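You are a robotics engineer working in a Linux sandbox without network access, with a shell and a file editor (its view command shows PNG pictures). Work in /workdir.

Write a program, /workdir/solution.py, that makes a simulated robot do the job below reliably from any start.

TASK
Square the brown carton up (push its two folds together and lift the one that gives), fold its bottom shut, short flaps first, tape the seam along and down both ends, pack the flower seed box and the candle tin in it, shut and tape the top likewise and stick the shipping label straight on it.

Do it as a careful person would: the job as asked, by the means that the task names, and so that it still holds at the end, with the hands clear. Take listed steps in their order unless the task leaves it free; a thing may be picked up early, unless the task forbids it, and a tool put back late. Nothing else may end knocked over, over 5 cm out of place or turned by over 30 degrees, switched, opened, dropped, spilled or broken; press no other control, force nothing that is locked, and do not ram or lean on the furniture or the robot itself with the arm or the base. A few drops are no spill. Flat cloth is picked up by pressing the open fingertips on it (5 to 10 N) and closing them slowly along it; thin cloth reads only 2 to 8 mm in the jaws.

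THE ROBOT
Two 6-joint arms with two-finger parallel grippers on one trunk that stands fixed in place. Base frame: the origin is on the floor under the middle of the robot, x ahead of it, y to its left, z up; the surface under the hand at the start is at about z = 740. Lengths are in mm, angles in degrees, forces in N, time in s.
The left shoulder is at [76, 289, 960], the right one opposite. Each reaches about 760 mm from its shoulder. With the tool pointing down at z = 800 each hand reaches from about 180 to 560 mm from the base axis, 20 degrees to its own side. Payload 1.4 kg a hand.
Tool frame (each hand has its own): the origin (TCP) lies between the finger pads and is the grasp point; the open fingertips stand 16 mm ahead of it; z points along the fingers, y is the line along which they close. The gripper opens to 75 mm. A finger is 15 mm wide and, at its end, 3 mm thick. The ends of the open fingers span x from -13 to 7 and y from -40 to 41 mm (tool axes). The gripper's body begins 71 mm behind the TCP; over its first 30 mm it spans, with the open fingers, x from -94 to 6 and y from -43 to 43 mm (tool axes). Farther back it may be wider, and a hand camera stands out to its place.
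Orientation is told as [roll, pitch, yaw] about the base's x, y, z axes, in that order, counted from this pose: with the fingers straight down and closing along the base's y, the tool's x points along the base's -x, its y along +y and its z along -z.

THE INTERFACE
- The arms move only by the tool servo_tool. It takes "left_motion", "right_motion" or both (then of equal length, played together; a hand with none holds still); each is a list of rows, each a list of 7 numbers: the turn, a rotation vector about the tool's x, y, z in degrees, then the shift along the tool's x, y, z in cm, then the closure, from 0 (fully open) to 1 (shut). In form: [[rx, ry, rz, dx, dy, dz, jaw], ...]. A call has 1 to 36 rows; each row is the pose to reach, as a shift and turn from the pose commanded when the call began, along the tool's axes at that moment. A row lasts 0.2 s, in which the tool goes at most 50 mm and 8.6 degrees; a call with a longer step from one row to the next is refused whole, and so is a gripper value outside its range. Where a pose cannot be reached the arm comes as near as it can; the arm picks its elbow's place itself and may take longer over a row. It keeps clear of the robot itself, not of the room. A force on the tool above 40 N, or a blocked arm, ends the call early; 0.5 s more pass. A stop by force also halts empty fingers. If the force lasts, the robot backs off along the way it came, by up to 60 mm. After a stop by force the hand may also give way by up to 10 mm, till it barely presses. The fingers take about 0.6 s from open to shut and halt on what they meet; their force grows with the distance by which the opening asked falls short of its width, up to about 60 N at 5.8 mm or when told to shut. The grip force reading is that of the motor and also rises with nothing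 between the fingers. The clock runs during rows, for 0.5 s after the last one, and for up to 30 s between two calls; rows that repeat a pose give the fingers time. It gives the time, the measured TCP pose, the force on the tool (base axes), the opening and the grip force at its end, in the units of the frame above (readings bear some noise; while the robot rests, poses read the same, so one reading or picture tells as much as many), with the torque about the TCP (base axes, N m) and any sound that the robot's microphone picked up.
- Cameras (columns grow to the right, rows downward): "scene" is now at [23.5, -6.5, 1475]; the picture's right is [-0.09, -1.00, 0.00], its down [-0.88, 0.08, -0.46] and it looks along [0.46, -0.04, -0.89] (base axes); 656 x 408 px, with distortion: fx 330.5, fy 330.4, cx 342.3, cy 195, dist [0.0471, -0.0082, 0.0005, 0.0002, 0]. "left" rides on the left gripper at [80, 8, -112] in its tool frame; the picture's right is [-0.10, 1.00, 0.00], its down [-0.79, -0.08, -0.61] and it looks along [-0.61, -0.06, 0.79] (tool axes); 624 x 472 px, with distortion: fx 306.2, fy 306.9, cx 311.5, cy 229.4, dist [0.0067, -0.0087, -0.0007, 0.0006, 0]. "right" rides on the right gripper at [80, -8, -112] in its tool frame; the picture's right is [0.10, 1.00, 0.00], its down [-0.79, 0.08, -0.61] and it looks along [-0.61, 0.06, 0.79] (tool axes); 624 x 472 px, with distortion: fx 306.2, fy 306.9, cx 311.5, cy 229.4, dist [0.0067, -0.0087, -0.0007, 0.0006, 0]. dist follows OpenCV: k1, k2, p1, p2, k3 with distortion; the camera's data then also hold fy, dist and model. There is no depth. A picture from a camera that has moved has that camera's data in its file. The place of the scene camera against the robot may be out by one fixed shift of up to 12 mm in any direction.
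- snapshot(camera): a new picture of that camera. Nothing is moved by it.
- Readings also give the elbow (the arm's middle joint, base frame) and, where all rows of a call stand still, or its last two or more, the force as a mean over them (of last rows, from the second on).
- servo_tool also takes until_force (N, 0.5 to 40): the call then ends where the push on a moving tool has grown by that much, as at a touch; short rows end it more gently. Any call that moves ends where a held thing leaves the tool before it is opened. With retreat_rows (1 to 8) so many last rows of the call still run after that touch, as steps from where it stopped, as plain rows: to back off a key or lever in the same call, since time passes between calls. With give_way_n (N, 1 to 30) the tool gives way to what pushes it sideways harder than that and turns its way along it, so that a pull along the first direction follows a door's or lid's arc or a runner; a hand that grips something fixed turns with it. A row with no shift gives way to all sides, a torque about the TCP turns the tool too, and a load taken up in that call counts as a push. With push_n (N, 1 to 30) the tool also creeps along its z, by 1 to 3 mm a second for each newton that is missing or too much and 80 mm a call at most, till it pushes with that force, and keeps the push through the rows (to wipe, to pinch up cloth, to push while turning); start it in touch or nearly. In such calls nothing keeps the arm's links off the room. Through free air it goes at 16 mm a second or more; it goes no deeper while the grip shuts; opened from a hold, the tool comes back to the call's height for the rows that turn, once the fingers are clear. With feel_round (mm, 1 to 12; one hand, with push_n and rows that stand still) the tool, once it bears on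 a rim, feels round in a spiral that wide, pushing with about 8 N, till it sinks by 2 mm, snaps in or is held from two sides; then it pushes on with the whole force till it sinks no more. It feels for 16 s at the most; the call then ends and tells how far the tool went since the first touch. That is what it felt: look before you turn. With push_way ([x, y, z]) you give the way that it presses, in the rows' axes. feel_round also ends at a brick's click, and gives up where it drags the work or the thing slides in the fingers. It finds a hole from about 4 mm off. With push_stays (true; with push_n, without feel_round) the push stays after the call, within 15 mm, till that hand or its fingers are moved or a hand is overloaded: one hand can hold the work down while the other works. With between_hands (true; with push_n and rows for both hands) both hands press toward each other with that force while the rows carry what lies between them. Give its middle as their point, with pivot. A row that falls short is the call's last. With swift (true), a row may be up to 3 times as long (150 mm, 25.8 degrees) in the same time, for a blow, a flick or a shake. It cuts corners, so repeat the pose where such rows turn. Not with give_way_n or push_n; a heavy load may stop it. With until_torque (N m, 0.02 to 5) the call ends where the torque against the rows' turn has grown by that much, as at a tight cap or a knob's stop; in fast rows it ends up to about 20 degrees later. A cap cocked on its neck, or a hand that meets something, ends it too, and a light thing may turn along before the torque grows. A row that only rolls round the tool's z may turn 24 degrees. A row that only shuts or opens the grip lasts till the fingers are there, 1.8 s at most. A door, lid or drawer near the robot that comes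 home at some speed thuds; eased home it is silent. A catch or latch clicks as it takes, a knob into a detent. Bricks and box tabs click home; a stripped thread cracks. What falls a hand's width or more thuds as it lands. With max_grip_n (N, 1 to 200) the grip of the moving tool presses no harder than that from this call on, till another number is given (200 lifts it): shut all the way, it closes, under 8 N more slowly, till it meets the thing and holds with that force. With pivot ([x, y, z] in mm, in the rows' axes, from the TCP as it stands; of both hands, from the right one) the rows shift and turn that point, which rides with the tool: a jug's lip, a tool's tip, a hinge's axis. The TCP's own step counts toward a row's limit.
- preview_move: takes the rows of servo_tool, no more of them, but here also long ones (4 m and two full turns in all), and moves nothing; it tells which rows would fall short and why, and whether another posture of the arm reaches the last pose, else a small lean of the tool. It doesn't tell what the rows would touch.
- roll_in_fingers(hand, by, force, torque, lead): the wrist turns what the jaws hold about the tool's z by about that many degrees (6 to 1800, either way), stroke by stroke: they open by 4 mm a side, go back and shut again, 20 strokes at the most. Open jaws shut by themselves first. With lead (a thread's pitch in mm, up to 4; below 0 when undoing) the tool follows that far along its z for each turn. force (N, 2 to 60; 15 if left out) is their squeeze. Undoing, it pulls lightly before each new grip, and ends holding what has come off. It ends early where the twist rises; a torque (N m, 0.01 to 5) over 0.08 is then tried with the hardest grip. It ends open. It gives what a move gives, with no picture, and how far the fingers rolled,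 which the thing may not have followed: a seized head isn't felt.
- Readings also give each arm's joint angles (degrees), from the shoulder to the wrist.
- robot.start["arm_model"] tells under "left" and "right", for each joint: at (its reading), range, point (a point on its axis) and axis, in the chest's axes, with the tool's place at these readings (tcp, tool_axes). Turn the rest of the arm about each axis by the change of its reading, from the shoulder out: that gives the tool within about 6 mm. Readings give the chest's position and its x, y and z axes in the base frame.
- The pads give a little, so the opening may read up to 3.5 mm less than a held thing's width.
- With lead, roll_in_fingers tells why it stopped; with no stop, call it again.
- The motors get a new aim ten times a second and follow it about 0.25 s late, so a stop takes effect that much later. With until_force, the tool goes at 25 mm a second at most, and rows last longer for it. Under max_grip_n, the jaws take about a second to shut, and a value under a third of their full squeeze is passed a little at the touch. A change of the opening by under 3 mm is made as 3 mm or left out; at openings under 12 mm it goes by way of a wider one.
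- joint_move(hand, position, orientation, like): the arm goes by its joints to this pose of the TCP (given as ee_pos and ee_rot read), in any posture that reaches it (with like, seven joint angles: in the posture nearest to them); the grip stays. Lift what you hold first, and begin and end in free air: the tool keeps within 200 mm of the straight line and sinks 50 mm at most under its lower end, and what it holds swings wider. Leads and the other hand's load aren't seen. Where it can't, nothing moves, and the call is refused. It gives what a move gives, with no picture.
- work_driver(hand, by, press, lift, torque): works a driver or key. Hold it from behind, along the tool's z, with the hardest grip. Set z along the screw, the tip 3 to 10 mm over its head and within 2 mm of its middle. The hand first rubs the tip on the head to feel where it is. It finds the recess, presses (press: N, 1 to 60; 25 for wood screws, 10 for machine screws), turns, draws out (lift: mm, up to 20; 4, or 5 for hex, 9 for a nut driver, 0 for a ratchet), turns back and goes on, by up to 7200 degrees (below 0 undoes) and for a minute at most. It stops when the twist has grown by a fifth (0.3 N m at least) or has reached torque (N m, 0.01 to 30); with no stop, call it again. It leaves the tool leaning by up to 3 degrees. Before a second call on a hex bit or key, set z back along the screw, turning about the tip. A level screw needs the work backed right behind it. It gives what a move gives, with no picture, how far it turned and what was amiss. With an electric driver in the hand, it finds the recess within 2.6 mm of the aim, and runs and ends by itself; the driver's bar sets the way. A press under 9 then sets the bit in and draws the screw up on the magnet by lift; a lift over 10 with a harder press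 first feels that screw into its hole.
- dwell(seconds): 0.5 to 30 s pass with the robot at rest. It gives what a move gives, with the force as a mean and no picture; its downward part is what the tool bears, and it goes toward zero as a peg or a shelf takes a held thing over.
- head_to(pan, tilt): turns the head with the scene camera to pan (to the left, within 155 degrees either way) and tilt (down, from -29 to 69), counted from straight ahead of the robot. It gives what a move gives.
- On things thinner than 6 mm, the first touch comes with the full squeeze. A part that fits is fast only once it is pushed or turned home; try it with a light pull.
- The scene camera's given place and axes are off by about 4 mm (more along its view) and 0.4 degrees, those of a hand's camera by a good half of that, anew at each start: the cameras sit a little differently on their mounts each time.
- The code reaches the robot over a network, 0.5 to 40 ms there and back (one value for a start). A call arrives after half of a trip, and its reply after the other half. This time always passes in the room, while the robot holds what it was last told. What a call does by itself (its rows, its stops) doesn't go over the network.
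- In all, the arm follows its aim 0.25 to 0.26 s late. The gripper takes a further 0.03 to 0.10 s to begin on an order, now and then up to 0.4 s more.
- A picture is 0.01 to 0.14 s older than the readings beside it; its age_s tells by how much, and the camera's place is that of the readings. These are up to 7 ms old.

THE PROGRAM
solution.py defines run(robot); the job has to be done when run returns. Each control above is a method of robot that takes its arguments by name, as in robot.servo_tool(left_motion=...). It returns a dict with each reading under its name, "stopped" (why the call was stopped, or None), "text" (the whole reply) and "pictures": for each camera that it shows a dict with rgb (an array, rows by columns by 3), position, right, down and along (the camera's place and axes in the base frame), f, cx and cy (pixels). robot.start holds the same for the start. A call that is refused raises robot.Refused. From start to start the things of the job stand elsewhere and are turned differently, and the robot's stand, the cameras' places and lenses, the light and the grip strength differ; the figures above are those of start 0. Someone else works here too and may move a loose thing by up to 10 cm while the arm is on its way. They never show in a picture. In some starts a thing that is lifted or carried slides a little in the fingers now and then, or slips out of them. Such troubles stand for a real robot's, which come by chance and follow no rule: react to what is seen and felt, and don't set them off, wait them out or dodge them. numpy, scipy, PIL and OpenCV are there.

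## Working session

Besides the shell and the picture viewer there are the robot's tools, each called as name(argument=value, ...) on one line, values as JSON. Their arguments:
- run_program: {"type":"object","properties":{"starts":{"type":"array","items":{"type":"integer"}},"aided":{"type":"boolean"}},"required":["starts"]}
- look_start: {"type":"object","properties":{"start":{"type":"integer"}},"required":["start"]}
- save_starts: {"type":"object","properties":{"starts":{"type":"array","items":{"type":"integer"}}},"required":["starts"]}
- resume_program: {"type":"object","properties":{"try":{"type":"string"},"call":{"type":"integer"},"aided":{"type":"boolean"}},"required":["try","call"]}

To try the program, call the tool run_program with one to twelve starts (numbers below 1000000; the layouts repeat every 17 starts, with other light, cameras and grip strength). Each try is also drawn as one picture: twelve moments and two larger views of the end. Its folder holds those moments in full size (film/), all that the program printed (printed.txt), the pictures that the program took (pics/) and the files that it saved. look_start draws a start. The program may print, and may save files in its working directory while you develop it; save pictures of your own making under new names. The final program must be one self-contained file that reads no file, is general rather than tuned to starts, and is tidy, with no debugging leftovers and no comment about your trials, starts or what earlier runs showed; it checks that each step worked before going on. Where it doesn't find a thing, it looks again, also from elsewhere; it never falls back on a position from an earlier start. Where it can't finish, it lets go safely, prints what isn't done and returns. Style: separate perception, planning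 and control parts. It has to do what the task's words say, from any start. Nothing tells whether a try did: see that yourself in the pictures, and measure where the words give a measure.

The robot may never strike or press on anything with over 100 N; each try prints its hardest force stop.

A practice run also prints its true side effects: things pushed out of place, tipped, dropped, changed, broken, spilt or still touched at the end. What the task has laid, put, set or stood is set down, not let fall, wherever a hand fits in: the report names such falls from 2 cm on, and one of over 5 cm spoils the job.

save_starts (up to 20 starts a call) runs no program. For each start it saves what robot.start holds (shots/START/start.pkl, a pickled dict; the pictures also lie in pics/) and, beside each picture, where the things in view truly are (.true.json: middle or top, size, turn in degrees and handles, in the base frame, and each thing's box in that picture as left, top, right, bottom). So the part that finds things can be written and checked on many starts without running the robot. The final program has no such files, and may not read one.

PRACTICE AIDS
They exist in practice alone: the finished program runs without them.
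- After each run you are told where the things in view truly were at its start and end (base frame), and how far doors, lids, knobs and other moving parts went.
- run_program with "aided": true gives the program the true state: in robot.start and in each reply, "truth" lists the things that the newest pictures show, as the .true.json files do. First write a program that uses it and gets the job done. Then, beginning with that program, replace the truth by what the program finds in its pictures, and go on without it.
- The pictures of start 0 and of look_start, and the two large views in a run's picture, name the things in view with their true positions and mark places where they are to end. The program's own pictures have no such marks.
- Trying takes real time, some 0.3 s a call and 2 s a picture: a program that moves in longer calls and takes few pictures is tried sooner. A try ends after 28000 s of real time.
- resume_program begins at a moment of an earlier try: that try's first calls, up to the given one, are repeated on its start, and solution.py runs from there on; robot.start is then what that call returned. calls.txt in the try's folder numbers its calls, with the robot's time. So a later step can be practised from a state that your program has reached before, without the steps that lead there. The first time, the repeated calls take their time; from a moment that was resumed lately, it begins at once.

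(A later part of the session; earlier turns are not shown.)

```bash
cd /workdir && sed -n 1,470p src/e_job.py
```

```text
# ========================================================================================= the job

class Taping:
    """One strip of tape: up the far wall, along the seam and down the near wall, the left hand holding the flaps."""
    HOLDING = 13.0

    def __init__(self, rig, carton, upright, obstacles, laid):
        self.rig, self.carton, self.obstacles = rig, carton, obstacles
        self.top, self.grip, self.bias = SHUT_TOP[upright], GUN_GRIP, np.zeros(3)
        self.stuck_at = LONG / 2 - laid

    def roller(self):
        return apply(inv(self.carton) @ self.rig.right.pose, self.rig.right.point)

    def roll(self, x, z, slope, push=(0, 0, 0), rows=2):
        """Moves the roller, z counted from the top, and steers it back to the seam; gives the sounds heard."""
        rig, heard = self.rig, len(self.rig.sounds)
        goals = dict(right=gun_pose(self.carton, self.grip, x + self.bias[0], self.top + z + self.bias[2], slope, self.bias[1]))
        if rig.left.push.any():
            goals['left'] = rig.left.goal
        pushes = dict(right=vec(*push), left=vec(-0.7 * push[0], 0, -self.HOLDING))
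        rig.move(goals, 10, 4, rows, push={hand: self.carton[:3, :3] @ force for hand, force in pushes.items()})
        self.bias[1] = np.clip(self.bias[1] - 0.7 * self.roller()[1], -25, 25)
        return rig.sounds[heard:]

    def hold(self, hold, lift):
        rig = self.rig
        block = carton_block(self.carton, self.top + lift - 25)
        rig.travel('left', straddle_pose(self.carton, hold, 0, 0, self.top + lift), [*self.obstacles, block], OPENING)
        rig.settle('left', tries=1)
        rig.move(dict(left=straddle_pose(self.carton, hold, 0, 0, self.top + 2)), 8, push=dict(left=-self.HOLDING * Z))

    def let_go(self, hold, *way):
        rig = self.rig
        rig.move(dict(left=shift(0, 0, 6) @ rig.left.goal), rows=4, push=dict(left=0 * Z))
        rig.move(dict(left=[straddle_pose(self.carton, hold, x, y, self.top + z) for x, y, z in way]), 20)
        if rig.held_up('left', 40):
            raise Trouble('the left hand does not get clear')

    def start(self, empty):
        """Brings the roller over the far end and sees where it truly is, as the gun sags and slides in the fingers."""
        rig = self.rig
        block = carton_block(self.carton, self.top + 50)
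        rig.travel('right', gun_pose(self.carton, self.grip, 150, self.top + 25, 62), [*self.obstacles, block], gentle=True)
        rig.settle('right')
        view = rig.look(with_loads=True)
        gun = rig.right.pose @ inv(self.grip)
        off = find_roller(view, empty, gun)
        if off is None:
            raise Trouble('the tape gun does not sit well in the hand')
        self.grip = slid_grip(self.grip, off @ gun[:3, 2])
        rig.right.point = apply(inv(self.grip), ROLLER)

    def far_wall(self):
        """Presses the tape's end on the far wall and rolls up; again and harder if no tape is heard to come off."""
        for force in (4.5, 6, 7.5):
            self.rig.move(dict(right=gun_pose(self.carton, self.grip, 142 + self.bias[0], self.top - 50, FAR_SLOPE)), 15)
            self.rig.settle('right')
            self.roll(122, -52, FAR_SLOPE, rows=3)
            heard = self.roll(125, -52, FAR_SLOPE, (-force, 0, 0), 4)
            for z in (-42, -32, -22, -12):
                heard += self.roll(125, z, FAR_SLOPE, (-force, 0, 0))
            self.bias[0] = np.clip(self.roller()[0] - 122.5, -20, 12)
            if 'rip' in heard + self.roll(127, -10, FAR_SLOPE, rows=4):
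                self.roll(127, 16, FAR_SLOPE)
                return
        raise Trouble('the tape does not stick to the far wall')

    def set_down(self, force):
        """Sets the roller on the top, a little before the tape's end."""
        x = self.stuck_at = float(np.clip(self.stuck_at + 12, -76, 102))
        self.roll(x, 16, top_slope(x))
        self.roll(x, 9, top_slope(x))
        self.roll(x, 9, top_slope(x), (0, 0, -force), 4)
        self.bias[2] = np.clip(self.roller()[2] - self.top - 7.5, -6, 6)
        return x

    def along(self, x, end):
        """Rolls along the top; where no tape is heard to come off for a while, it goes back and presses harder."""
        force = 5.0
        while x > end:
            x = max(x - 12, end)
            if 'rip' in self.roll(x, 9, top_slope(x), (-1, 0, -force)):
                self.stuck_at = x
            elif self.stuck_at - x > 45:
                force += 2
                if force > 11:
                    raise Trouble('the tape does not come off the roll')
                self.roll(x, 18, top_slope(x), rows=3)
                x = self.set_down(force)
        return x

    def near_wall(self, slope):
        """Rolls down the near wall and tilts the gun till its blade cuts the tape."""
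        self.bias[2] = np.clip(self.roller()[2] - self.top - 7.5, -8, 8)
        self.roll(-102, 16, slope, rows=4)
        for x, z in ((-133, 16), (-133, -17), (-120, -17)):
            self.roll(x, z, slope)
        heard = self.roll(-123, -18, slope, (4.5, 0, 0), 4)
        for z, tilt in [(z, 0) for z in (-26, -35, -44, -53, -60)] + [(-60, tilt) for tilt in range(4, 25, 4)]:
            heard += self.roll(-123, z, slope + tilt, (4.5, 0, 0))
            if 'snap' in heard and (z < -40 or heard.count('rip') > 2):
                break
        slope = np.clip(slope + tilt, NEAR_SLOPE + 8, 60)
        self.roll(-140, z + 5, slope, rows=4)
        self.rig.move(dict(right=gun_pose(self.carton, self.grip, -150 + self.bias[0], self.top + 35, slope)), 20)

    def lay(self, near_slope):
        """Lays the strip, or what is missing of it."""
        if self.stuck_at > 44:
            self.hold(FIRST_HOLD, 75)
            if self.stuck_at > 100:
                self.far_wall()
            x = self.along(self.set_down(5), 58)
            self.let_go(FIRST_HOLD, (-6, 30, 21), (-6, 60, 35), (10, 150, 80))
        else:
            x = self.set_down(5)
        x = self.along(x, -76)
        self.hold(SECOND_HOLD, 35)
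        self.along(x, -100)
        self.near_wall(near_slope)
        self.let_go(SECOND_HOLD, (-28, 100, 70))


class Job:
    """The steps of the job. Each looks first, acts if it has to, and is called again till it sees its aim reached."""
    HEAD = (-14, 54)
    STATES = dict(lying=(lying_shape, (85,), (10,), 160), inverted=(standing_shape(False), None, (3, 10, 10, 10), 256),
                  tumbled=(tumbled_shape, (), (), 230), upright=(standing_shape(True), None, (3, 10, 10, 10), 182))

    def __init__(self, robot):
        self.rig = Rig(robot)
        self.items = make_items()
        self.poster, self.left_edge = on_table(640, -150, 0), 330.0
        self.feeder = self.gun = self.gun_home = self.table = self.places = self.view = None
        self.state, self.carton, self.clutter = 'flat', None, []
        self.flaps, self.short_leans = (0, 0, 0), (0, 0)
        self.holding, self.rest = {}, dict(PARK)
        self.label_hand, self.label_pressed = None, False
        self.squeeze = 15.0
        self.strips = 0

    def steps(self):
        box, tin = self.items
        return [('look over the table', self.survey), ('calibrate', self.calibrate), ('plan the places', self.plan_places),
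                (f'set the {box.name} aside', lambda: self.set_aside(box)), (f'set the {tin.name} aside', lambda: self.set_aside(tin)),
                ('bring the carton within reach', self.fetch), ('calibrate at the work place', self.calibrate),
                ('square the carton up', self.square), ('stand it bottom up', self.invert),
                ('fold the bottom shut', lambda: self.fold_end(False)), ('tape the bottom', lambda: self.tape_end(False)),
                ('turn the carton over', self.turn_over),
                (f'pack the {box.name}', lambda: self.pack(box)), (f'pack the {tin.name}', lambda: self.pack(tin)),
                ('fold the top shut', lambda: self.fold_end(True)), ('tape the top', lambda: self.tape_end(True)),
                ('stick the label on', self.label)]

    # What is in the way, and looking.

    @property
    def tall(self):
        return [*poster_blocks(self.poster), wall_block(self.left_edge)]

    def carton_blocks(self):
        if self.carton is None:
            return []
        if self.state == 'flat':
            return [Block(self.carton.frame, (-112, -127, 0), (262, 127, 12))]
        height = self.STATES[self.state][3]
        if self.state in ('lying', 'tumbled'):
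            half = 115 if self.state == 'lying' else 80
            return [Block(self.carton.frame, (-128, -half, 0), (128, half, height))]
        return [carton_block(self.carton.frame, height - 76 * (1 - sincos(min(self.flaps))[1]))]

    def in_transit(self):
        return [LOW_THINGS, *self.tall, *self.carton_blocks()]

    def fixtures(self):
        return [*self.tall, *feeder_blocks(self.feeder), *gun_blocks(self.gun), *self.clutter, *BODY]

    def at_table(self, but=None):
        loose = [item.block() for item in self.items if item is not but and not item.packed]
        return [*self.fixtures(), *loose]

    def go(self, hand, goal, gap=None, gentle=False):
        """Travels to a pose; the other arm makes way if it has to."""
        try:
            self.rig.travel(hand, goal, self.in_transit(), gap, gentle)
        except OutOfReach:
            self.park(OTHER[hand])
            self.rig.travel(hand, goal, self.in_transit(), gap, gentle)

    def park(self, *hands):
        for hand in sorted(hands or HANDS, key=lambda hand: -self.rig.arm[hand].goal[2, 3]):
            if apart(self.rig.arm[hand].goal, self.rest[hand]) > 40:
                self.view = None
                self.rig.travel(hand, self.rest[hand], self.in_transit(), gentle=self.rig.arm[hand].gripping)

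    def overview(self):
        self.park()
        if self.view is None:
            self.view = self.rig.look()
        return self.view

    def find(self, name, finder, least=0.45):
        """Looks for a thing: from the head as it stands, then with the head turned."""
        seen = finder(self.overview())
        if seen.quality < least:
            for head in (self.HEAD, (12, 56), (-35, 52), (-10, 66)):
                self.rig.robot.head_to(pan=head[0], tilt=head[1])
                seen = finder(self.rig.look())
                if seen.quality >= least:
                    break
            self.rig.robot.head_to(pan=self.HEAD[0], tilt=self.HEAD[1])
            self.view = None
        if seen.quality < least:
            raise Trouble(f'the {name} is not to be seen')
        return seen

    def fit_carton(self, view, state):
        if state == 'flat':
            return find_flat_carton(view)
        shape, extra, spread, _ = self.STATES[state]
        yaws, extra = (range(-120, 60, 12), (90, *self.flaps)) if extra is None else (range(-48, 49, 12), extra)
        return find_carton(view, shape, self.carton.frame, yaws, extra, spread)

    def observe(self, *states):
        """Finds the carton and tells in which of these states it is."""
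        fits = {}

        def finder(view):
            fits.update({state: self.fit_carton(view, state) for state in states})
            return fits[max(states, key=lambda state: fits[state].pixels * (1.01 if state == self.state else 1))]

        self.carton = self.find('carton', finder)
        self.state = next(state for state in states if fits[state] is self.carton)
        return self.state

    def confirm(self):
        """With the hands about to touch the carton, checks that it still is where it was seen."""
        seen, view = self.carton, self.rig.look()
        shape = flat_shape if self.state == 'flat' else lambda: self.STATES[self.state][0](*seen.extra)
        if Match(view, shape, seen.frame, 40).share_seen(shape(), seen.frame) < 0.4:
            return
        now = refine(view, shape, seen.frame)
        if now.quality < 0.3 or apart(now.frame, seen.frame) > 16:
            raise Trouble('the carton has been moved')

    def approach(self, hand, name, shape, frame, ready, gap):
        """Goes to a pose in a thing's frame and looks at the thing from there; gives the thing's frame."""
        for _ in range(3):
            self.go(hand, frame @ ready, gap)
            self.rig.settle(hand)
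            seen = refine(self.rig.look(hand), shape, frame, margin=60)
            if seen.quality < 0.4:
                break
            found = pose(seen.frame[:3, 3], frame[:3, :3]) if shape is tin_shape else seen.frame
            if apart(found, frame) < 18:
                return found
            frame = found
        raise Trouble(f'the {name} has been moved')

    def descend(self, hand, name, shape, frame, grip):
        """Lowers the open hand round a thing, with a last look before the fingers pass its top."""
        rig = self.rig
        rig.move({hand: shift(0, 0, 34) @ frame @ grip}, 15)
        rig.settle(hand, tries=1)
        seen = refine(rig.look(hand), shape, frame)
        if seen.quality < 0.35 or apart(seen.frame @ grip, frame @ grip, 0) > 12:
            raise Trouble(f'the {name} has been moved')
        for height in (11, 0):
            rig.move({hand: shift(0, 0, height) @ frame @ grip}, 10)
            if rig.arm[hand].lag[2] < -9:
                raise Trouble(f'the {hand} hand has come down on something')

    # Getting ready.

    def survey(self):
        self.rig.robot.head_to(pan=self.HEAD[0], tilt=self.HEAD[1])
        self.observe('flat')
        self.find_surroundings()
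        return True

    def find_surroundings(self):
        poster = find_poster(self.overview())
        self.poster = poster.frame if poster.quality > 0.35 else self.poster
        self.left_edge = max(self.left_edge, find_left_edge(self.overview()))
        roll = find_spare_roll(self.overview())
        self.clutter = roll_blocks(roll.frame) if roll.quality > 0.4 else []

    def calibrate(self):
        rig = self.rig
        self.observe('flat')
        before, views = self.carton.frame, []
        for hand in HANDS:
            for goal in viewing_poses(rig.arm[hand], apply(before, (75, 0, 10)), [*self.in_transit(), *BODY], 5):
                try:
                    rig.travel(hand, goal, self.in_transit(), OPENING)
                except OutOfReach:
                    continue
                views.append(rig.look(hand))
            self.park()
        self.observe('flat')
        if apart(self.carton.frame, before) > 4:
            raise Trouble('the carton has been moved')
        calibration, agreeing = rig.calibration.extended([self.overview(), *views], before)
        if min(agreeing.count(hand) for hand in HANDS) < 3:
            raise Trouble('the pictures of the carton do not agree')
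        rig.calibration = calibration
        for arm in rig.arm.values():
            arm.calibrate(calibration)
        self.view.T = calibration.camera(self.view)
        return True

    def plan_places(self):
        self.observe('flat')
        self.feeder = self.find('shipping label', find_feeder).frame
        self.gun = self.find('tape gun', find_gun).frame
        for item in self.items:
            item.frame = self.find(item.name, item.find).frame
        self.find_surroundings()
        loose = [apply(item.frame, item.shape()['thing'][0]) for item in self.items]
        self.table = TableMap(self.overview(), [apply(self.carton.frame, flat_shape()['card'][0]), *loose], feeder_blocks(self.feeder)[1])
        self.places = Places(self.rig.arm, self.table, self.fixtures(), self.items)
        return True

    # The two things to be packed.

    def best_grip(self, hand, item, leans, rolls):
        """The best grip with the opening of the jaws for it, and its comfort."""
        grips = item.grips(leans, rolls)
        options = [[item.frame @ grip, item.frame @ above(grip)] for grip, _, _ in grips]
        obstacles = [TABLE_TOP, *self.at_table(item), *(self.carton_blocks() if self.state != 'flat' else [])]
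        for gap in (OPENING, item.size[1] + 15):
            best, ease = best_of(self.rig.arm[hand], options, [0.05 * lean + 0.3 * abs(roll) for _, lean, roll in grips], gap, obstacles)
            if ease > 5:
                break
        return (grips[best][0], gap), ease

    def pick(self, hand, item, grip, gap):
        rig = self.rig
        item.frame = self.approach(hand, item.name, item.shape, item.frame, above(grip), gap)
        self.descend(hand, item.name, item.shape, item.frame, grip)
        if abs(rig.grip(hand, item.force) - item.size[1] + 1.5) > 6:
            raise Trouble(f'the {item.name} is not between the fingers')
        self.holding[hand] = item, grip
        rig.arm[hand].carry(carried_balls(grip, item.balls()))
        rig.move({hand: shift(0, 0, 100) @ item.frame @ grip}, 15)

    def release(self, hand, gap):
        self.rig.jaws(hand, gap, 5)
        self.rig.arm[hand].carry()
        del self.holding[hand]

    def free_spot(self, hand, item, grip):
        """A frame at the left of the table where this grip can set the thing down and the left hand take it again."""
        others = [other.frame[:3, 3] for other in self.items if other is not item and not other.packed]
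        spots = [vec(x, y, TABLE) for x in range(240, 541, 20) for y in np.arange(self.places.busy_to + 25, 420, 20)]
        spots = [p for p in spots if all(math.dist(p, other) > 110 for other in others)]
        spots = sorted(spots, key=lambda p: 0.1 * math.dist(p[:2], (360, 220)) - min(self.table.room(p[None])[0], 60))[:40]
        frames = np.array([on_table(p[0], p[1], yaw) for p in spots for yaw in range(-180, 180, 20)])
        obstacles, balls = [TABLE_TOP, *self.at_table(item)], hand_balls(OPENING)
        down = comfort(self.rig.arm[hand], frames @ grip, balls, obstacles)
        again = np.max([comfort(self.rig.left, frames @ g, balls, obstacles) for g, _, _ in item.grips([item.lean], [0])[::3 if len(item.headings) > 2 else 1]], 0)
        room = np.minimum(self.table.room(frames[:, :3, 3]), 60)
        return frames[np.argmax(2 * np.minimum(down, 10) + 2 * np.minimum(again, 10) + 0.5 * room - 0.002 * np.arange(len(frames)))]

    def put_down(self, hand):
        rig = self.rig
        item, grip = self.holding[hand]
        spot = self.free_spot(hand, item, grip)
        self.go(hand, shift(0, 0, 90) @ spot @ grip, gentle=True)
        rig.move({hand: shift(0, 0, 15) @ spot @ grip}, 15)
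        rig.settle(hand)
        rig.move({hand: shift(0, 0, -1) @ spot @ grip}, 5)
        self.release(hand, OPENING)
        item.frame = spot
        rig.move({hand: shift(0, 0, 80) @ spot @ grip}, 20)

    def move_item(self, item):
        choices = {hand: self.best_grip(hand, item, range(0, 51, 10), (0, -10, 10, -20, 20)) for hand in HANDS}
        hand = 'left' if choices['left'][1] > min(choices['right'][1], 4) - 1 else 'right'
        self.pick(hand, item, *choices[hand][0])
        self.put_down(hand)

    def set_aside(self, item):
        item.frame = self.find(item.name, item.find).frame
        if item.frame[1, 3] > self.places.busy_to and self.best_grip('left', item, [item.lean], [0])[1] > 5:
            return True
        self.move_item(item)
        return False

    def pack(self, item):
        rig = self.rig
        self.observe('upright')
        if item.packed:
            seen = item.find(self.overview())
            inside = seen.frame is None or np.all(np.abs(apply(inv(self.carton.frame), seen.frame[:3, 3])[:2]) < (125, 100))
            item.packed = inside or seen.quality < 0.5
            return item.packed
        if not self.relocate(self.places.top_across):
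            return False
        item.frame = self.find(item.name, item.find).frame
        grip, ease = self.best_grip('left', item, [item.lean], [0])
        if ease < 2:
            self.move_item(item)
            return False
        self.pick('left', item, *grip)
        way = [reach_in(facing(self.carton.frame, -90), *point) for point in item.way]
        self.go('left', way[0], gentle=True)
        rig.settle('left')
        self.confirm()
        for goal in way[1:]:
            rig.move(dict(left=goal), 10, 3)
            if rig.held_up('left', 14):
                raise Trouble(f'the {item.name} does not go in')
        self.release('left', item.size[1] + 7)
        item.packed = True
        rig.move(dict(left=way[-2::-1]), 12, 3)
        return False

    # From a flat carton to a tube that stands bottom up.

    def ready_to_square(self):
        frame = self.carton.frame
        room = comfort(self.rig.right, lift_pose(frame, 275, 0), hand_balls(7), self.at_table())
        return apart(frame, self.places.flat, 200) < (32 if room > 1 else 12)

    def fetch(self):
        """Drags the flat carton to its place with the fingertips, keeping away from the back of the table."""
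        rig = self.rig
        self.observe('flat')
        start, goal = self.carton.frame, self.places.flat
        if self.ready_to_square():
            return True
        touches = plan_drag(rig.arm, start, goal, self.at_table())

        def at(frame, z):
            return {hand: drag_pose(rig.arm[hand], frame, spot, z, pitch) for hand, (spot, pitch) in touches.items()}

        if len(touches) == 1:
            goal = pose(blend(start, goal, 0.45)[:3, 3], start[:3, :3])
            way = line(start, goal, 10)
        else:
            beyond = blend(start, goal, 1 + min(12 / apart(start, goal, 0), 1.2))
            near, far = sorted((start, beyond), key=lambda frame: frame[0, 3])
            bend = blend(on_table(near[0, 3], far[1, 3], yaw_of(goal)), near, 0.25)
            way = line(start, bend, 10, 2.5) + line(bend, beyond, 10, 2.5)
        for hand, ready in at(start, 60).items():
            self.go(hand, ready, 0)
        rig.move(at(start, 22), 15)
        rig.settle(*touches)
        self.confirm()
        rig.move(at(start, 8), rows=4, push=dict.fromkeys(touches, -(8 - 2 * len(touches)) * Z))
        rig.play({hand: [at(frame, 8)[hand] for frame in way] for hand in touches})
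        rig.press(2, **dict.fromkeys(touches, 0 * Z))
        self.carton.frame = goal
        rig.move(at(goal, 70), 20)
        return False

    def square(self):
        """Pushes the two folds together, lifts the one that gives and bends the tube past square, as it springs back."""
        rig = self.rig
        if self.observe('flat', 'lying') == 'lying':
            corner, flat = self.carton.extra[0], self.carton.frame @ spin(-90)
            if corner > 80:
                return True
        elif not self.fetch():
            return False
        else:
            corner, flat = 0.0, self.carton.frame
        styles = list(product((45, 38, 52), (0, 12, 24, -12), (0, -15, -30)))
        options = [[stop_pose(flat, u, z, style) for u, z in ((-132, 60), (-113, 1), (-150, 3))] for style in styles]
```

```bash
cd /workdir && sed -n 470,923p src/e_job.py
```

```text
        options = [[stop_pose(flat, u, z, style) for u, z in ((-132, 60), (-113, 1), (-150, 3))] for style in styles]
        costs = [0.1 * abs(tilt - 45) + 0.05 * abs(heading) + 0.05 * abs(v) for tilt, heading, v in styles]
        style = styles[best_of(rig.left, options, costs, 0, self.at_table())[0]]
        along = flat[:3, 0]

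        def stop(u, z):
            return stop_pose(flat, u, z, style)

        def begin(out):
            return arc_pose(flat, corner - 8, 150, out) if corner else lift_pose(flat, 267 + out / 4, 2 * out - 28)

        self.go('left', stop(-132, 60), 0)
        self.go('right', begin(45), 7)
        rig.move(dict(left=stop(-127, 12), right=begin(20)), 15)
        rig.settle(*HANDS)
        self.confirm()
        rig.move(dict(left=stop(-127, 0), right=begin(20 if corner else 13.5)), 3, push=dict(left=-2 * Z, right=-1 * Z))
        if not corner:
            rig.move(dict(left=stop(-113, 1), right=lift_pose(flat, 264, -1)), rows=6,
                     push=dict(left=6 * along - 4 * Z, right=-6 * along - 2 * Z))
            rig.move(dict(left=stop(-113, 1), right=lift_pose(flat, 264, 10)), rows=4,
                     push=dict(left=self.squeeze * (along - 0.35 * Z), right=-self.squeeze * along))
            self.squeeze = min(self.squeeze + 4, 27)
        for angle, force in ((12, 12), (25, 6), (45, 3), (70, 1), (90, 0)):
            if angle > corner:
                rig.move(dict(left=stop(-113, 1), right=arc_pose(flat, angle, np.interp(angle, (45, 90), (150, 143)))), 10,
                         push=dict(left=force * along - 4 * Z, right=-force * along))
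        rig.move(dict(right=arc_pose(flat, 95, 141, 6)), rows=3, push=dict(right=-4 * Z))
        rig.move(dict(left=stop(-113, 2)), push=dict(left=0 * Z))
        rig.move(dict(left=stop(-150, 3)), 8)
        rig.move(dict(left=[stop(-190, 90), stop(-260, 150)]), 25)
        for angle in (110, 125, 137):
            rig.move(dict(right=arc_pose(flat, angle, 143)), 8, push=dict(right=-4 * Z if angle < 120 else -3 * Z))
        rig.dwell(17)
        rig.move(dict(right=[arc_pose(flat, angle, 143) for angle in (130, 115, 100, 90)]), 10, push=dict(right=-1 * Z))
        rig.move(dict(right=[arc_pose(flat, 80, 170), lift_pose(flat, 200, 200)]), 10, push=dict(right=0 * Z))
        self.state, self.carton.frame = 'lying', flat @ spin(90)
        return False

    def tip_up(self, goal, far, height):
        """Pinches the upper flap and tips the carton onto its far end; the flap stays in the hand."""
        rig = self.rig
        tipping = Tipping(self.carton.frame, goal, far, height)
        self.go('right', flap_ready(tipping.frame, height, 55), 45)
        rig.move(dict(right=flap_ready(tipping.frame, height, 7)))
        rig.settle('right')
        self.confirm()
        rig.move(dict(right=[flap_ready(tipping.frame, height, 7, 55), tipping.at(0)]), 15)
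        if not 1.5 < rig.grip('right', 15) < 7:
            raise Trouble('the flap is not between the fingers')
        rig.play(dict(right=[tipping.at(share) for share in np.linspace(0, 1, 25)[1:]]))
        rig.move(dict(right=shift(0, 0, -20) @ tipping.at(1)), 4)

    def flap_ease(self, hand, poses):
        return comfort(self.rig.arm[hand], poses, hand_balls(35), [*self.tall, *BODY])

    def off_flap(self, hand, grip):
        return grip @ OFF_FLAP[self.flap_ease(hand, grip @ OFF_FLAP).clip(max=12).argmax()]

    def leave_flap(self, hand):
        self.rig.jaws(hand, 25)
        self.rig.move({hand: self.off_flap(hand, self.rig.arm[hand].goal)}, 20)

    def invert(self):
        if self.observe('lying', 'inverted') == 'inverted':
            return True
        self.tip_up(self.places.bottom_across @ spin(90), LONG_TIP, SHORT + CARD / 2)
        self.state, self.carton.frame = 'inverted', self.places.bottom_across
        self.leave_flap('right')
        return False

    # Shutting an end.

    @property
    def leans(self):
        """How far the two long flaps were last seen to lean in."""
        return [angle if angle > 7 else 0.0 for angle in self.carton.extra[2:]]

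    def relocate(self, place, within=22):
        """Tells whether the carton is at a place; if not, takes it there."""
        start = self.carton.frame
        if apart(start, facing(place, yaw_of(start))) < within:
            return True
        self.slide(place) if min(self.leans) > STANDING else self.lead(place)
        return False

    def lead(self, place):
        """Leads the carton over the table by a standing flap."""
        rig, start = self.rig, self.carton.frame
        turn = wrap(yaw_of(place) - yaw_of(start), 180)
        goals = [pose(place[:3, 3], start[:3, :3] @ rz(a)) for a in (turn, turn - math.copysign(180, turn)) if abs(a) < 120]
        choices = list(product(goals, flap_grips(self.state == 'upright', self.leans)))
        ways = np.array([[blend(start, goal, share) @ grip for share in np.linspace(0, 1, 7)] for goal, grip in choices])
        ends = ways[:, [0, -1], None] @ OFF_FLAP
        ease = {hand: np.minimum(self.flap_ease(hand, ways).min(1), self.flap_ease(hand, ends).max(2).min(1)) for hand in HANDS}
        hand = max(HANDS, key=lambda hand: ease[hand].max())
        goal, grip = choices[ease[hand].argmax()]
        self.go(hand, self.off_flap(hand, start @ grip), 35)
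        rig.settle(hand)
        self.confirm()
        rig.move({hand: start @ grip}, 15)
        if not 1.5 < rig.grip(hand, 15) < 7:
            raise Trouble('the flap is not between the fingers')
        rig.play({hand: [frame @ grip for frame in line(start, goal, 10, 4.5)]})
        self.carton.frame = goal
        self.leave_flap(hand)

    def fold(self, fold):
        """Folds two facing flaps at once and holds them, as the creases set slowly; tells if it did, and their angles."""
        rig = self.rig
        for hand in HANDS[::-1]:
            self.go(hand, fold.ready(hand), fold.gap(hand, -15))
        rig.settle(*HANDS, tries=1)
        self.confirm()
        rig.move({hand: fold.at(hand, -12) for hand in HANDS})
        rig.settle(*HANDS)
        rig.move({hand: fold.at(hand, 0) for hand in HANDS}, rows=2)
        marks = [a for a in (0, 20, 35, 50, 65, 90, 115, 140) if a < fold.end - 8] + [fold.end]
        push = {hand: (4.5 if fold.short else 7) * fold.way(hand, 0) for hand in HANDS}
        for begin, end in zip(marks, marks[1:]):
            angles = np.linspace(begin, end, int((end - begin) / 5) + 1)[1:]
            push = {hand: rotv(side * (end - begin) * fold.frame[:3, 0]) @ push[hand] for hand, side in SIDE.items()}
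            rig.play({hand: [fold.at(hand, a) for a in angles] for hand in HANDS}, {hand: fold.gap(hand, angles) for hand in HANDS}, push)
            ways = {hand: fold.way(hand, end) for hand in HANDS}
            rig.insist(ways, 9 if fold.short or end > 65 else 14)
            push = {hand: arm.push for hand, arm in rig.arm.items()}
            behind = np.array([rig.arm[hand].lag @ ways[hand] for hand in HANDS])
            if behind.max() > (22 if end > 150 else 14):
                back = {hand: fold.at(hand, min(end - lag, 35)) for hand, lag in zip(HANDS, behind)}
                rig.move(back, 8, rows=5, gaps=dict.fromkeys(HANDS, 35), push=dict.fromkeys(HANDS, 0 * Z))
                rig.move({hand: shift(0, 0, 50) @ back[hand] for hand in HANDS}, 12)
                return False, [0.6 * max(fold.angle(hand, end) - lag - 8, 0) for hand, lag in zip(HANDS, behind)]
        rig.dwell(20 if fold.short else 6)
        rig.play({hand: [fold.at(hand, a) for a in np.linspace(fold.end, 70, 9)[1:]] for hand in HANDS},
                 dict.fromkeys(HANDS, 10), dict.fromkeys(HANDS, 0 * Z))
        rig.move({hand: fold.ready(hand) for hand in HANDS}, 20)
        return True, (70, 70) if fold.short else (48, 48)

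    def fold_end(self, upright):
        self.observe('upright' if upright else 'inverted')
        across, along = (self.places.top_across, self.places.top_along) if upright else (self.places.bottom_across, self.places.bottom_along)
        if min(self.flaps) > 45 and min(self.leans) > 25:
            self.short_leans, self.strips = (0, 0), 0
            return True
        if not self.flaps[0]:
            if self.relocate(across):
                done, self.short_leans = self.fold(Folding(self.carton.frame, True, upright, self.short_leans))
                self.flaps = (88 * done, 0, 0)
        elif self.relocate(along):
            _, leans = self.fold(Folding(self.carton.frame, False, upright, self.leans))
            self.flaps = (88, *leans) if min(leans) > 3 else (0, 0, 0)
        return False

    def gun_stop(self):
        """The place beside the carton where the gun is turned upright and level again."""
        return on_table(390, self.carton.frame[1, 3] - 250, 0)

    def gun_ease(self, frames):
        return comfort(self.rig.right, shift(0, 0, 35) @ np.array(frames) @ GUN_GRIP, GUN_IN_HAND, [*self.tall, *self.carton_blocks(), *BODY])

    def gun_way(self):
        """Hand poses that carry the gun level and low from its place toward the carton."""
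        frames = np.array([self.gun_home, *line(self.gun_home, self.gun_stop(), 12, 2)])
        ease = self.gun_ease(frames)
        return list(shift(0, 0, 35) @ frames[:1 + np.argmax(np.r_[ease[1:] < min(ease[0], 6) - 1, True])] @ self.holding['right'][1])

    def handy_near(self, gun):
        """The frame next to this one in which the gun is easiest to take."""
        steps = np.array(list(product((-18, 0, 18), (-18, 0, 18), range(-16, 17, 8))), float)
        frames = [on_table(*(place_of(gun) + step)) for step in steps]
        return frames[np.argmax(np.minimum(self.gun_ease(frames), 14) - 0.1 * np.linalg.norm(steps, axis=1))]

    def drag_gun(self, goal):
        """Drags the gun by its handle toward a frame, as far as one grip allows."""
        rig = self.rig
        frames = np.array([shift(0, 0, 80) @ self.gun, self.gun, *line(self.gun, goal, 8, 3)])
        ease = {hand: comfort(arm, frames @ HANDLE_GRIPS[:, None], hand_balls(55), [*self.tall, *self.carton_blocks(), *BODY])
                for hand, arm in rig.arm.items()}
        least = {hand: np.minimum.accumulate(ease[hand].clip(max=14), 1) for hand in HANDS}
        worth = {hand: least[hand].clip(min=0).mean(1) - 20 * np.abs(HANDLE_GRIPS[:, 2, 1]) for hand in HANDS}
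        hand = max(HANDS[::-1], key=lambda hand: worth[hand].max())
        i = worth[hand].argmax()
        grip, way = HANDLE_GRIPS[i], frames[2:][least[hand][i, 2:] > 2]
        if not len(way):
            raise Trouble('the tape gun is out of reach')
        self.grip_gun(hand, grip, 18)
        rig.move({hand: way[-1] @ grip}, 8, 3)
        rig.insist({hand: unit(rig.arm[hand].lag)}, 8)
        rig.press(2, **{hand: 0 * Z})
        rig.jaws(hand, 55)
        rig.move({hand: shift(0, 0, 80) @ way[-1] @ grip}, 20)

    def fetch_gun(self):
        """Tells whether the gun lies so that it can be taken for taping; if not, drags it nearer."""
        self.gun = self.find('tape gun', find_gun).frame
        if self.gun_home is None:
            self.gun_home = self.handy_near(self.gun)
        if self.gun_ease(self.gun) > min(self.gun_ease(self.gun_home) - 5, 7):
            return True
        self.drag_gun(self.gun_home)
        return False

    def grip_gun(self, hand, grip, force):
        rig = self.rig
        self.gun = self.approach(hand, 'tape gun', gun_shape, self.gun, shift(0, 0, 80) @ grip, 55)
        self.descend(hand, 'tape gun', gun_shape, self.gun, grip)
        rig.settle(hand, tries=1)
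        if not 12 < rig.grip(hand, force) < 36:
            raise Trouble('the tape gun is not between the fingers')

    def take_gun(self):
        rig = self.rig
        self.grip_gun('right', GUN_GRIP, 200)
        self.holding['right'] = None, GUN_GRIP
        back = inv(GUN_GRIP)
        rig.right.carry(carried_balls(GUN_GRIP, GUN_BALLS), (*apply(back, (20, -5, 28)), 4.3), apply(back, ROLLER))
        rig.move(dict(right=shift(0, 0, 35) @ self.gun @ GUN_GRIP), 7)

    def carry_gun(self, way):
        """Joins a low way at its nearest pose and follows it."""
        rig = self.rig
        first = np.argmin([apart(rig.right.goal, T) for T in way])
        obstacles = [TABLE_TOP, *self.tall, *feeder_blocks(self.feeder), *self.carton_blocks()]
        rig.travel('right', way[first], obstacles, gentle=True)
        rig.play(dict(right=way[first:]))

    def put_gun_back(self):
        rig = self.rig
        goal = self.gun_home @ self.holding['right'][1]
        self.carry_gun(self.gun_way()[::-1])
        if rig.right.lag[2] > -6:
            rig.settle('right')
        rig.move(dict(right=shift(0, 0, -1) @ goal), 5)
        rig.right.carry()
        rig.move(dict(right=goal), rows=2)
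        self.release('right', 45)
        self.gun = self.gun_home
        rig.move(dict(right=shift(0, 0, 80) @ goal), 20)

    def tape_end(self, upright):
        self.observe('upright' if upright else 'inverted')
        carton, empty = facing(self.carton.frame, 0), self.overview()
        laid = tape_length(empty, carton, SHUT_TOP[upright]) if self.strips and np.mean(self.carton.extra[2:]) > 70 else 0
        if not self.fetch_gun():
            return False
        if laid > LONG + 35 and apart(self.gun, self.gun_home) < 25:
            return True
        if self.strips > 3:
            raise Trouble('the tape does not hold')
        if laid <= LONG + 35 and not self.relocate(self.places.top_along if upright else self.places.bottom_along, 32):
            return False
        self.take_gun()
        if laid <= LONG + 35:
            self.carry_gun(self.gun_way())
            taping = Taping(self.rig, carton, upright, [LOW_THINGS, *self.tall], laid)
            taping.start(empty)
            self.holding['right'] = None, taping.grip
            self.confirm()
            self.strips += 1
            self.flaps = (88, 75, 75)
            taping.lay(NEAR_SLOPE - 4 * (laid > LONG))
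            self.flaps = (88, 90, 90)
        self.put_gun_back()
        return False

    # Turning the carton over.

    def clasp(self, carton, z, tilt):
        """Takes the carton's near end between a pad of each hand."""
        rig = self.rig
        for hand in HANDS[::-1]:
            self.go(hand, pads(carton, -88, z + 80, 55, 18)[hand], OPENING)
        rig.move(pads(carton, -88, z, tilt, 12), 15)
        rig.settle(*HANDS)
        self.confirm()
        rig.move(pads(carton, -88, z, tilt, -2), rows=3)
        rig.move(pads(carton, -88, z, tilt), rows=4, push={hand: -4 * side * carton[:3, 1] for hand, side in SIDE.items()})

    def unclasp(self, carton, x, z, tilt):
        self.rig.move(pads(carton, x, z, tilt, 3), rows=4, push=dict(left=0 * Z, right=0 * Z))
        self.rig.move(pads(carton, x, z + 7, tilt, 15), 10)
        self.rig.move(pads(carton, x - 10, z + 62, min(tilt, 70), 30), 20)

    def slide(self, goal):
        """Slides the carton, its seam toward the robot, over the table."""
        start = facing(self.carton.frame, 0)
        z, tilt = (70, 60) if self.state == 'upright' else (115, 50)
        self.clasp(start, z, tilt)
        way = [pads(frame, -88, z, tilt) for frame in line(start, goal, 8, 3)]
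        self.rig.play({hand: [poses[hand] for poses in way] for hand in HANDS})
        self.carton.frame = goal
        self.unclasp(goal, -88, z, tilt)

    def tumble(self):
        """Lifts the carton by one end, so that it swings onto the other."""
        carton = facing(self.carton.frame, 0)
        self.clasp(carton, *TUMBLE[0][1:])
        for where in TUMBLE[1:]:
            self.rig.move(pads(carton, *where), 8, 3)
        self.state, self.carton.frame = 'tumbled', carton @ shift(35, 0, 0)
        self.unclasp(carton, 25, 198, 80)

    def turn_over(self):
        """The carton on its end has nearly the outline of one that is bottom up; the tape on its top tells them apart."""
        self.flaps = (0, 0, 0) if self.state == 'upright' else (88, 90, 90)
        if self.state == 'tumbled':
            seam = facing(self.fit_carton(self.overview(), 'inverted').frame, 0)
            self.state = 'inverted' if tape_length(self.overview(), seam, SHUT_TOP[False]) > LONG - 30 else 'tumbled'
        state = self.observe('upright', 'tumbled') if self.state == 'upright' else self.observe(self.state)
        if state == 'inverted':
            self.tumble()
        elif state == 'tumbled':
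            middle, place = self.places.bottom_along, self.places.top_across
            self.tip_up(middle, CLOSED_END, LONG + CARD / 2)
            grip = inv(middle) @ self.rig.right.goal
            self.state, self.carton.frame = 'upright', place
            self.rig.play(dict(right=[frame @ grip for frame in line(middle, place, 10, 4.5)]))
            self.leave_flap('right')
        return state == 'upright'

    # The label.

    def room_for_label(self):
        """The nearest place for the carton at which it is not in the way of the hand that takes the label."""
        carton = facing(self.carton.frame, 0)

        def worth(aside):
            frame = shift(0, aside, 0) @ carton
            ease = min(plan_label(self.rig.arm, self.feeder, shift(0, short, 0) @ frame, self.tall)[0] for short in (0, -20 * np.sign(aside)))
            room = min(block.distance(apply(frame, patch((-115, -80), (115, 80)))).min() for block in self.fixtures())
            return ease + min(room - 15, 0) - 0.01 * abs(aside) - 6 * bool(aside)

        return shift(0, max((0, *range(-150, -29, 20), *range(30, 151, 20)), key=worth), 0) @ carton

    def take_label(self):
        """Pinches the label where it overhangs its feeder and peels it off."""
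        rig = self.rig
        self.feeder = self.find('shipping label', find_feeder).frame
        place = self.room_for_label()
        if apart(place, self.carton.frame, 0) > 1:
            return self.slide(place)
        _, hand, style = plan_label(rig.arm, self.feeder, place, self.tall)
        self.feeder = self.approach(hand, 'shipping label', feeder_shape, self.feeder, label_pose(BASE, -90, FEEDER_TOP + 75, 45, style), 26)
        edge = find_label(rig.look(hand), self.feeder) @ shift(-57, 0, FEEDER_TOP)
        rig.move({hand: [label_pose(edge, -35, 30, 34, style), label_pose(edge, -24, 7, 30, style)]}, 20)
        rig.settle(hand)
        rig.move({hand: label_pose(edge, 0, 5, 27, style)}, 8)
        if rig.grip(hand, 15) > 3.5:
            rig.jaws(hand, 26)
            rig.move({hand: label_pose(edge, -30, 7, 30, style)}, 8)
            raise Trouble('the fingers hold more than the label')
        rig.move({hand: [label_pose(edge, x, z, 30, style) for x, z in PEEL]}, 6)
        rig.arm[hand].carry(np.array([(0, 0, 60, 45.0)]))
        self.label_hand = hand, style
        self.rest[hand] = label_pose(on_table(420, place[1, 3] + 330 * SIDE[hand], 0), 0, 240, 30, style)

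    def dab(self, hand, label, meanwhile=lambda: None):
        """Presses the label down point by point; something else may be done while the first point is pinned."""
        rig = self.rig
        points = dab_poses(rig.arm[hand], label, self.tall)
        rig.travel(hand, shift(0, 0, 40) @ points[0], self.in_transit(), 0)
        rig.settle(hand)
        for i, point in enumerate(points):
            rig.move({hand: [shift(0, 0, 20) @ point, point]}, 10)
            rig.press(**{hand: -5 * Z})
            if i == 0:
                meanwhile()
            rig.press(2, **{hand: 0 * Z})
            rig.move({hand: shift(0, 0, 20) @ point}, 12)
        self.label_pressed = True

    def lay_label(self):
        """Lowers the hanging label onto the top; the other hand pins it while the first lets go."""
        rig = self.rig
        hand, style = self.label_hand
        spot = label_spot(self.carton.frame, hand)
        over = spot @ shift(-49, 0, 0)

        def let_go():
            rig.jaws(hand, 14)
            rig.move({hand: [label_pose(over, x, z, 30, style) for x, z in ((-10, 16), (-20, 15), (-35, 18))]}, 5)
            rig.move({hand: shift(-10, 60 * SIDE[hand], 35) @ rig.arm[hand].goal}, 12)
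            self.park(hand)

        self.go(hand, label_pose(over, 0, 95, 30, style), gentle=True)
        rig.settle(hand)
        self.confirm()
        rig.move({hand: label_pose(over, 0, 17, 30, style)}, 6)
        rig.arm[hand].carry()
        self.rest, self.label_hand = dict(PARK), None
        self.dab(OTHER[hand], spot, let_go)

    def label(self):
        self.observe('upright')
        carton = facing(self.carton.frame, 0)
        guesses = [carton @ shift(x, y, 0) for x in range(-40, 41, 10) for y in range(-50, 51, 10)]
        stuck = search(self.overview(), label_shape(SHUT_TOP[True]), guesses)
        x, y, yaw = place_of(inv(carton) @ stuck.frame)
        if stuck.quality < 0.5 or abs(x) > 70 or abs(y) > 60:
            self.lay_label() if self.label_hand else self.take_label()
            return False
        if not self.label_pressed:
            self.dab('left' if stuck.frame[1, 3] > 0 else 'right', carton @ shift(x, y, SHUT_TOP[True]))
            return False
        if abs(wrap(yaw, 180)) > 8:
            print('the label is not straight')
        return True

    # Getting out of trouble.

    def withdraw(self):
        """Lifts the hands clear of the work and sets down what they hold."""
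        rig = self.rig
        for hand, arm in rig.arm.items():
            if hand in self.holding and (arm.width < 8 or not arm.gripping):
                self.release(hand, OPENING)
            if apart(arm.pose, self.rest[hand]) > 60:
                arm.goal, arm.push = arm.pose, np.zeros(3)
                keep = hand in self.holding or self.rest[hand] is not PARK[hand]
                rig.move({hand: arm.pose}, rows=4, gaps=None if keep else {hand: max(arm.gap, min(arm.width + 12, OPENING))})
                rig.move({hand: shift(0, 0, 50) @ arm.goal @ shift(0, 0, -30)}, 15)
        for hand, (item, _) in list(self.holding.items()):
            self.put_down(hand) if item else self.put_gun_back()
        self.view = None
        self.park()

    def attempt(self, step):
        troubles = 0
        for _ in range(14):
            try:
                if step():
                    return True
            except Trouble as trouble:
                print('trouble:', trouble)
                troubles += 1
                for _ in range(3):
                    try:
                        self.withdraw()
                        break
                    except Trouble as more:
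                        print('trouble:', more)
                if troubles > 4:
                    break
        return False


def run(robot):
    job = Job(robot)
    steps = job.steps()
    for i, (_, step) in enumerate(steps):
        if not job.attempt(step):
            print('not done:', '; '.join(name for name, _ in steps[i:]))
            return
    print('done')
```

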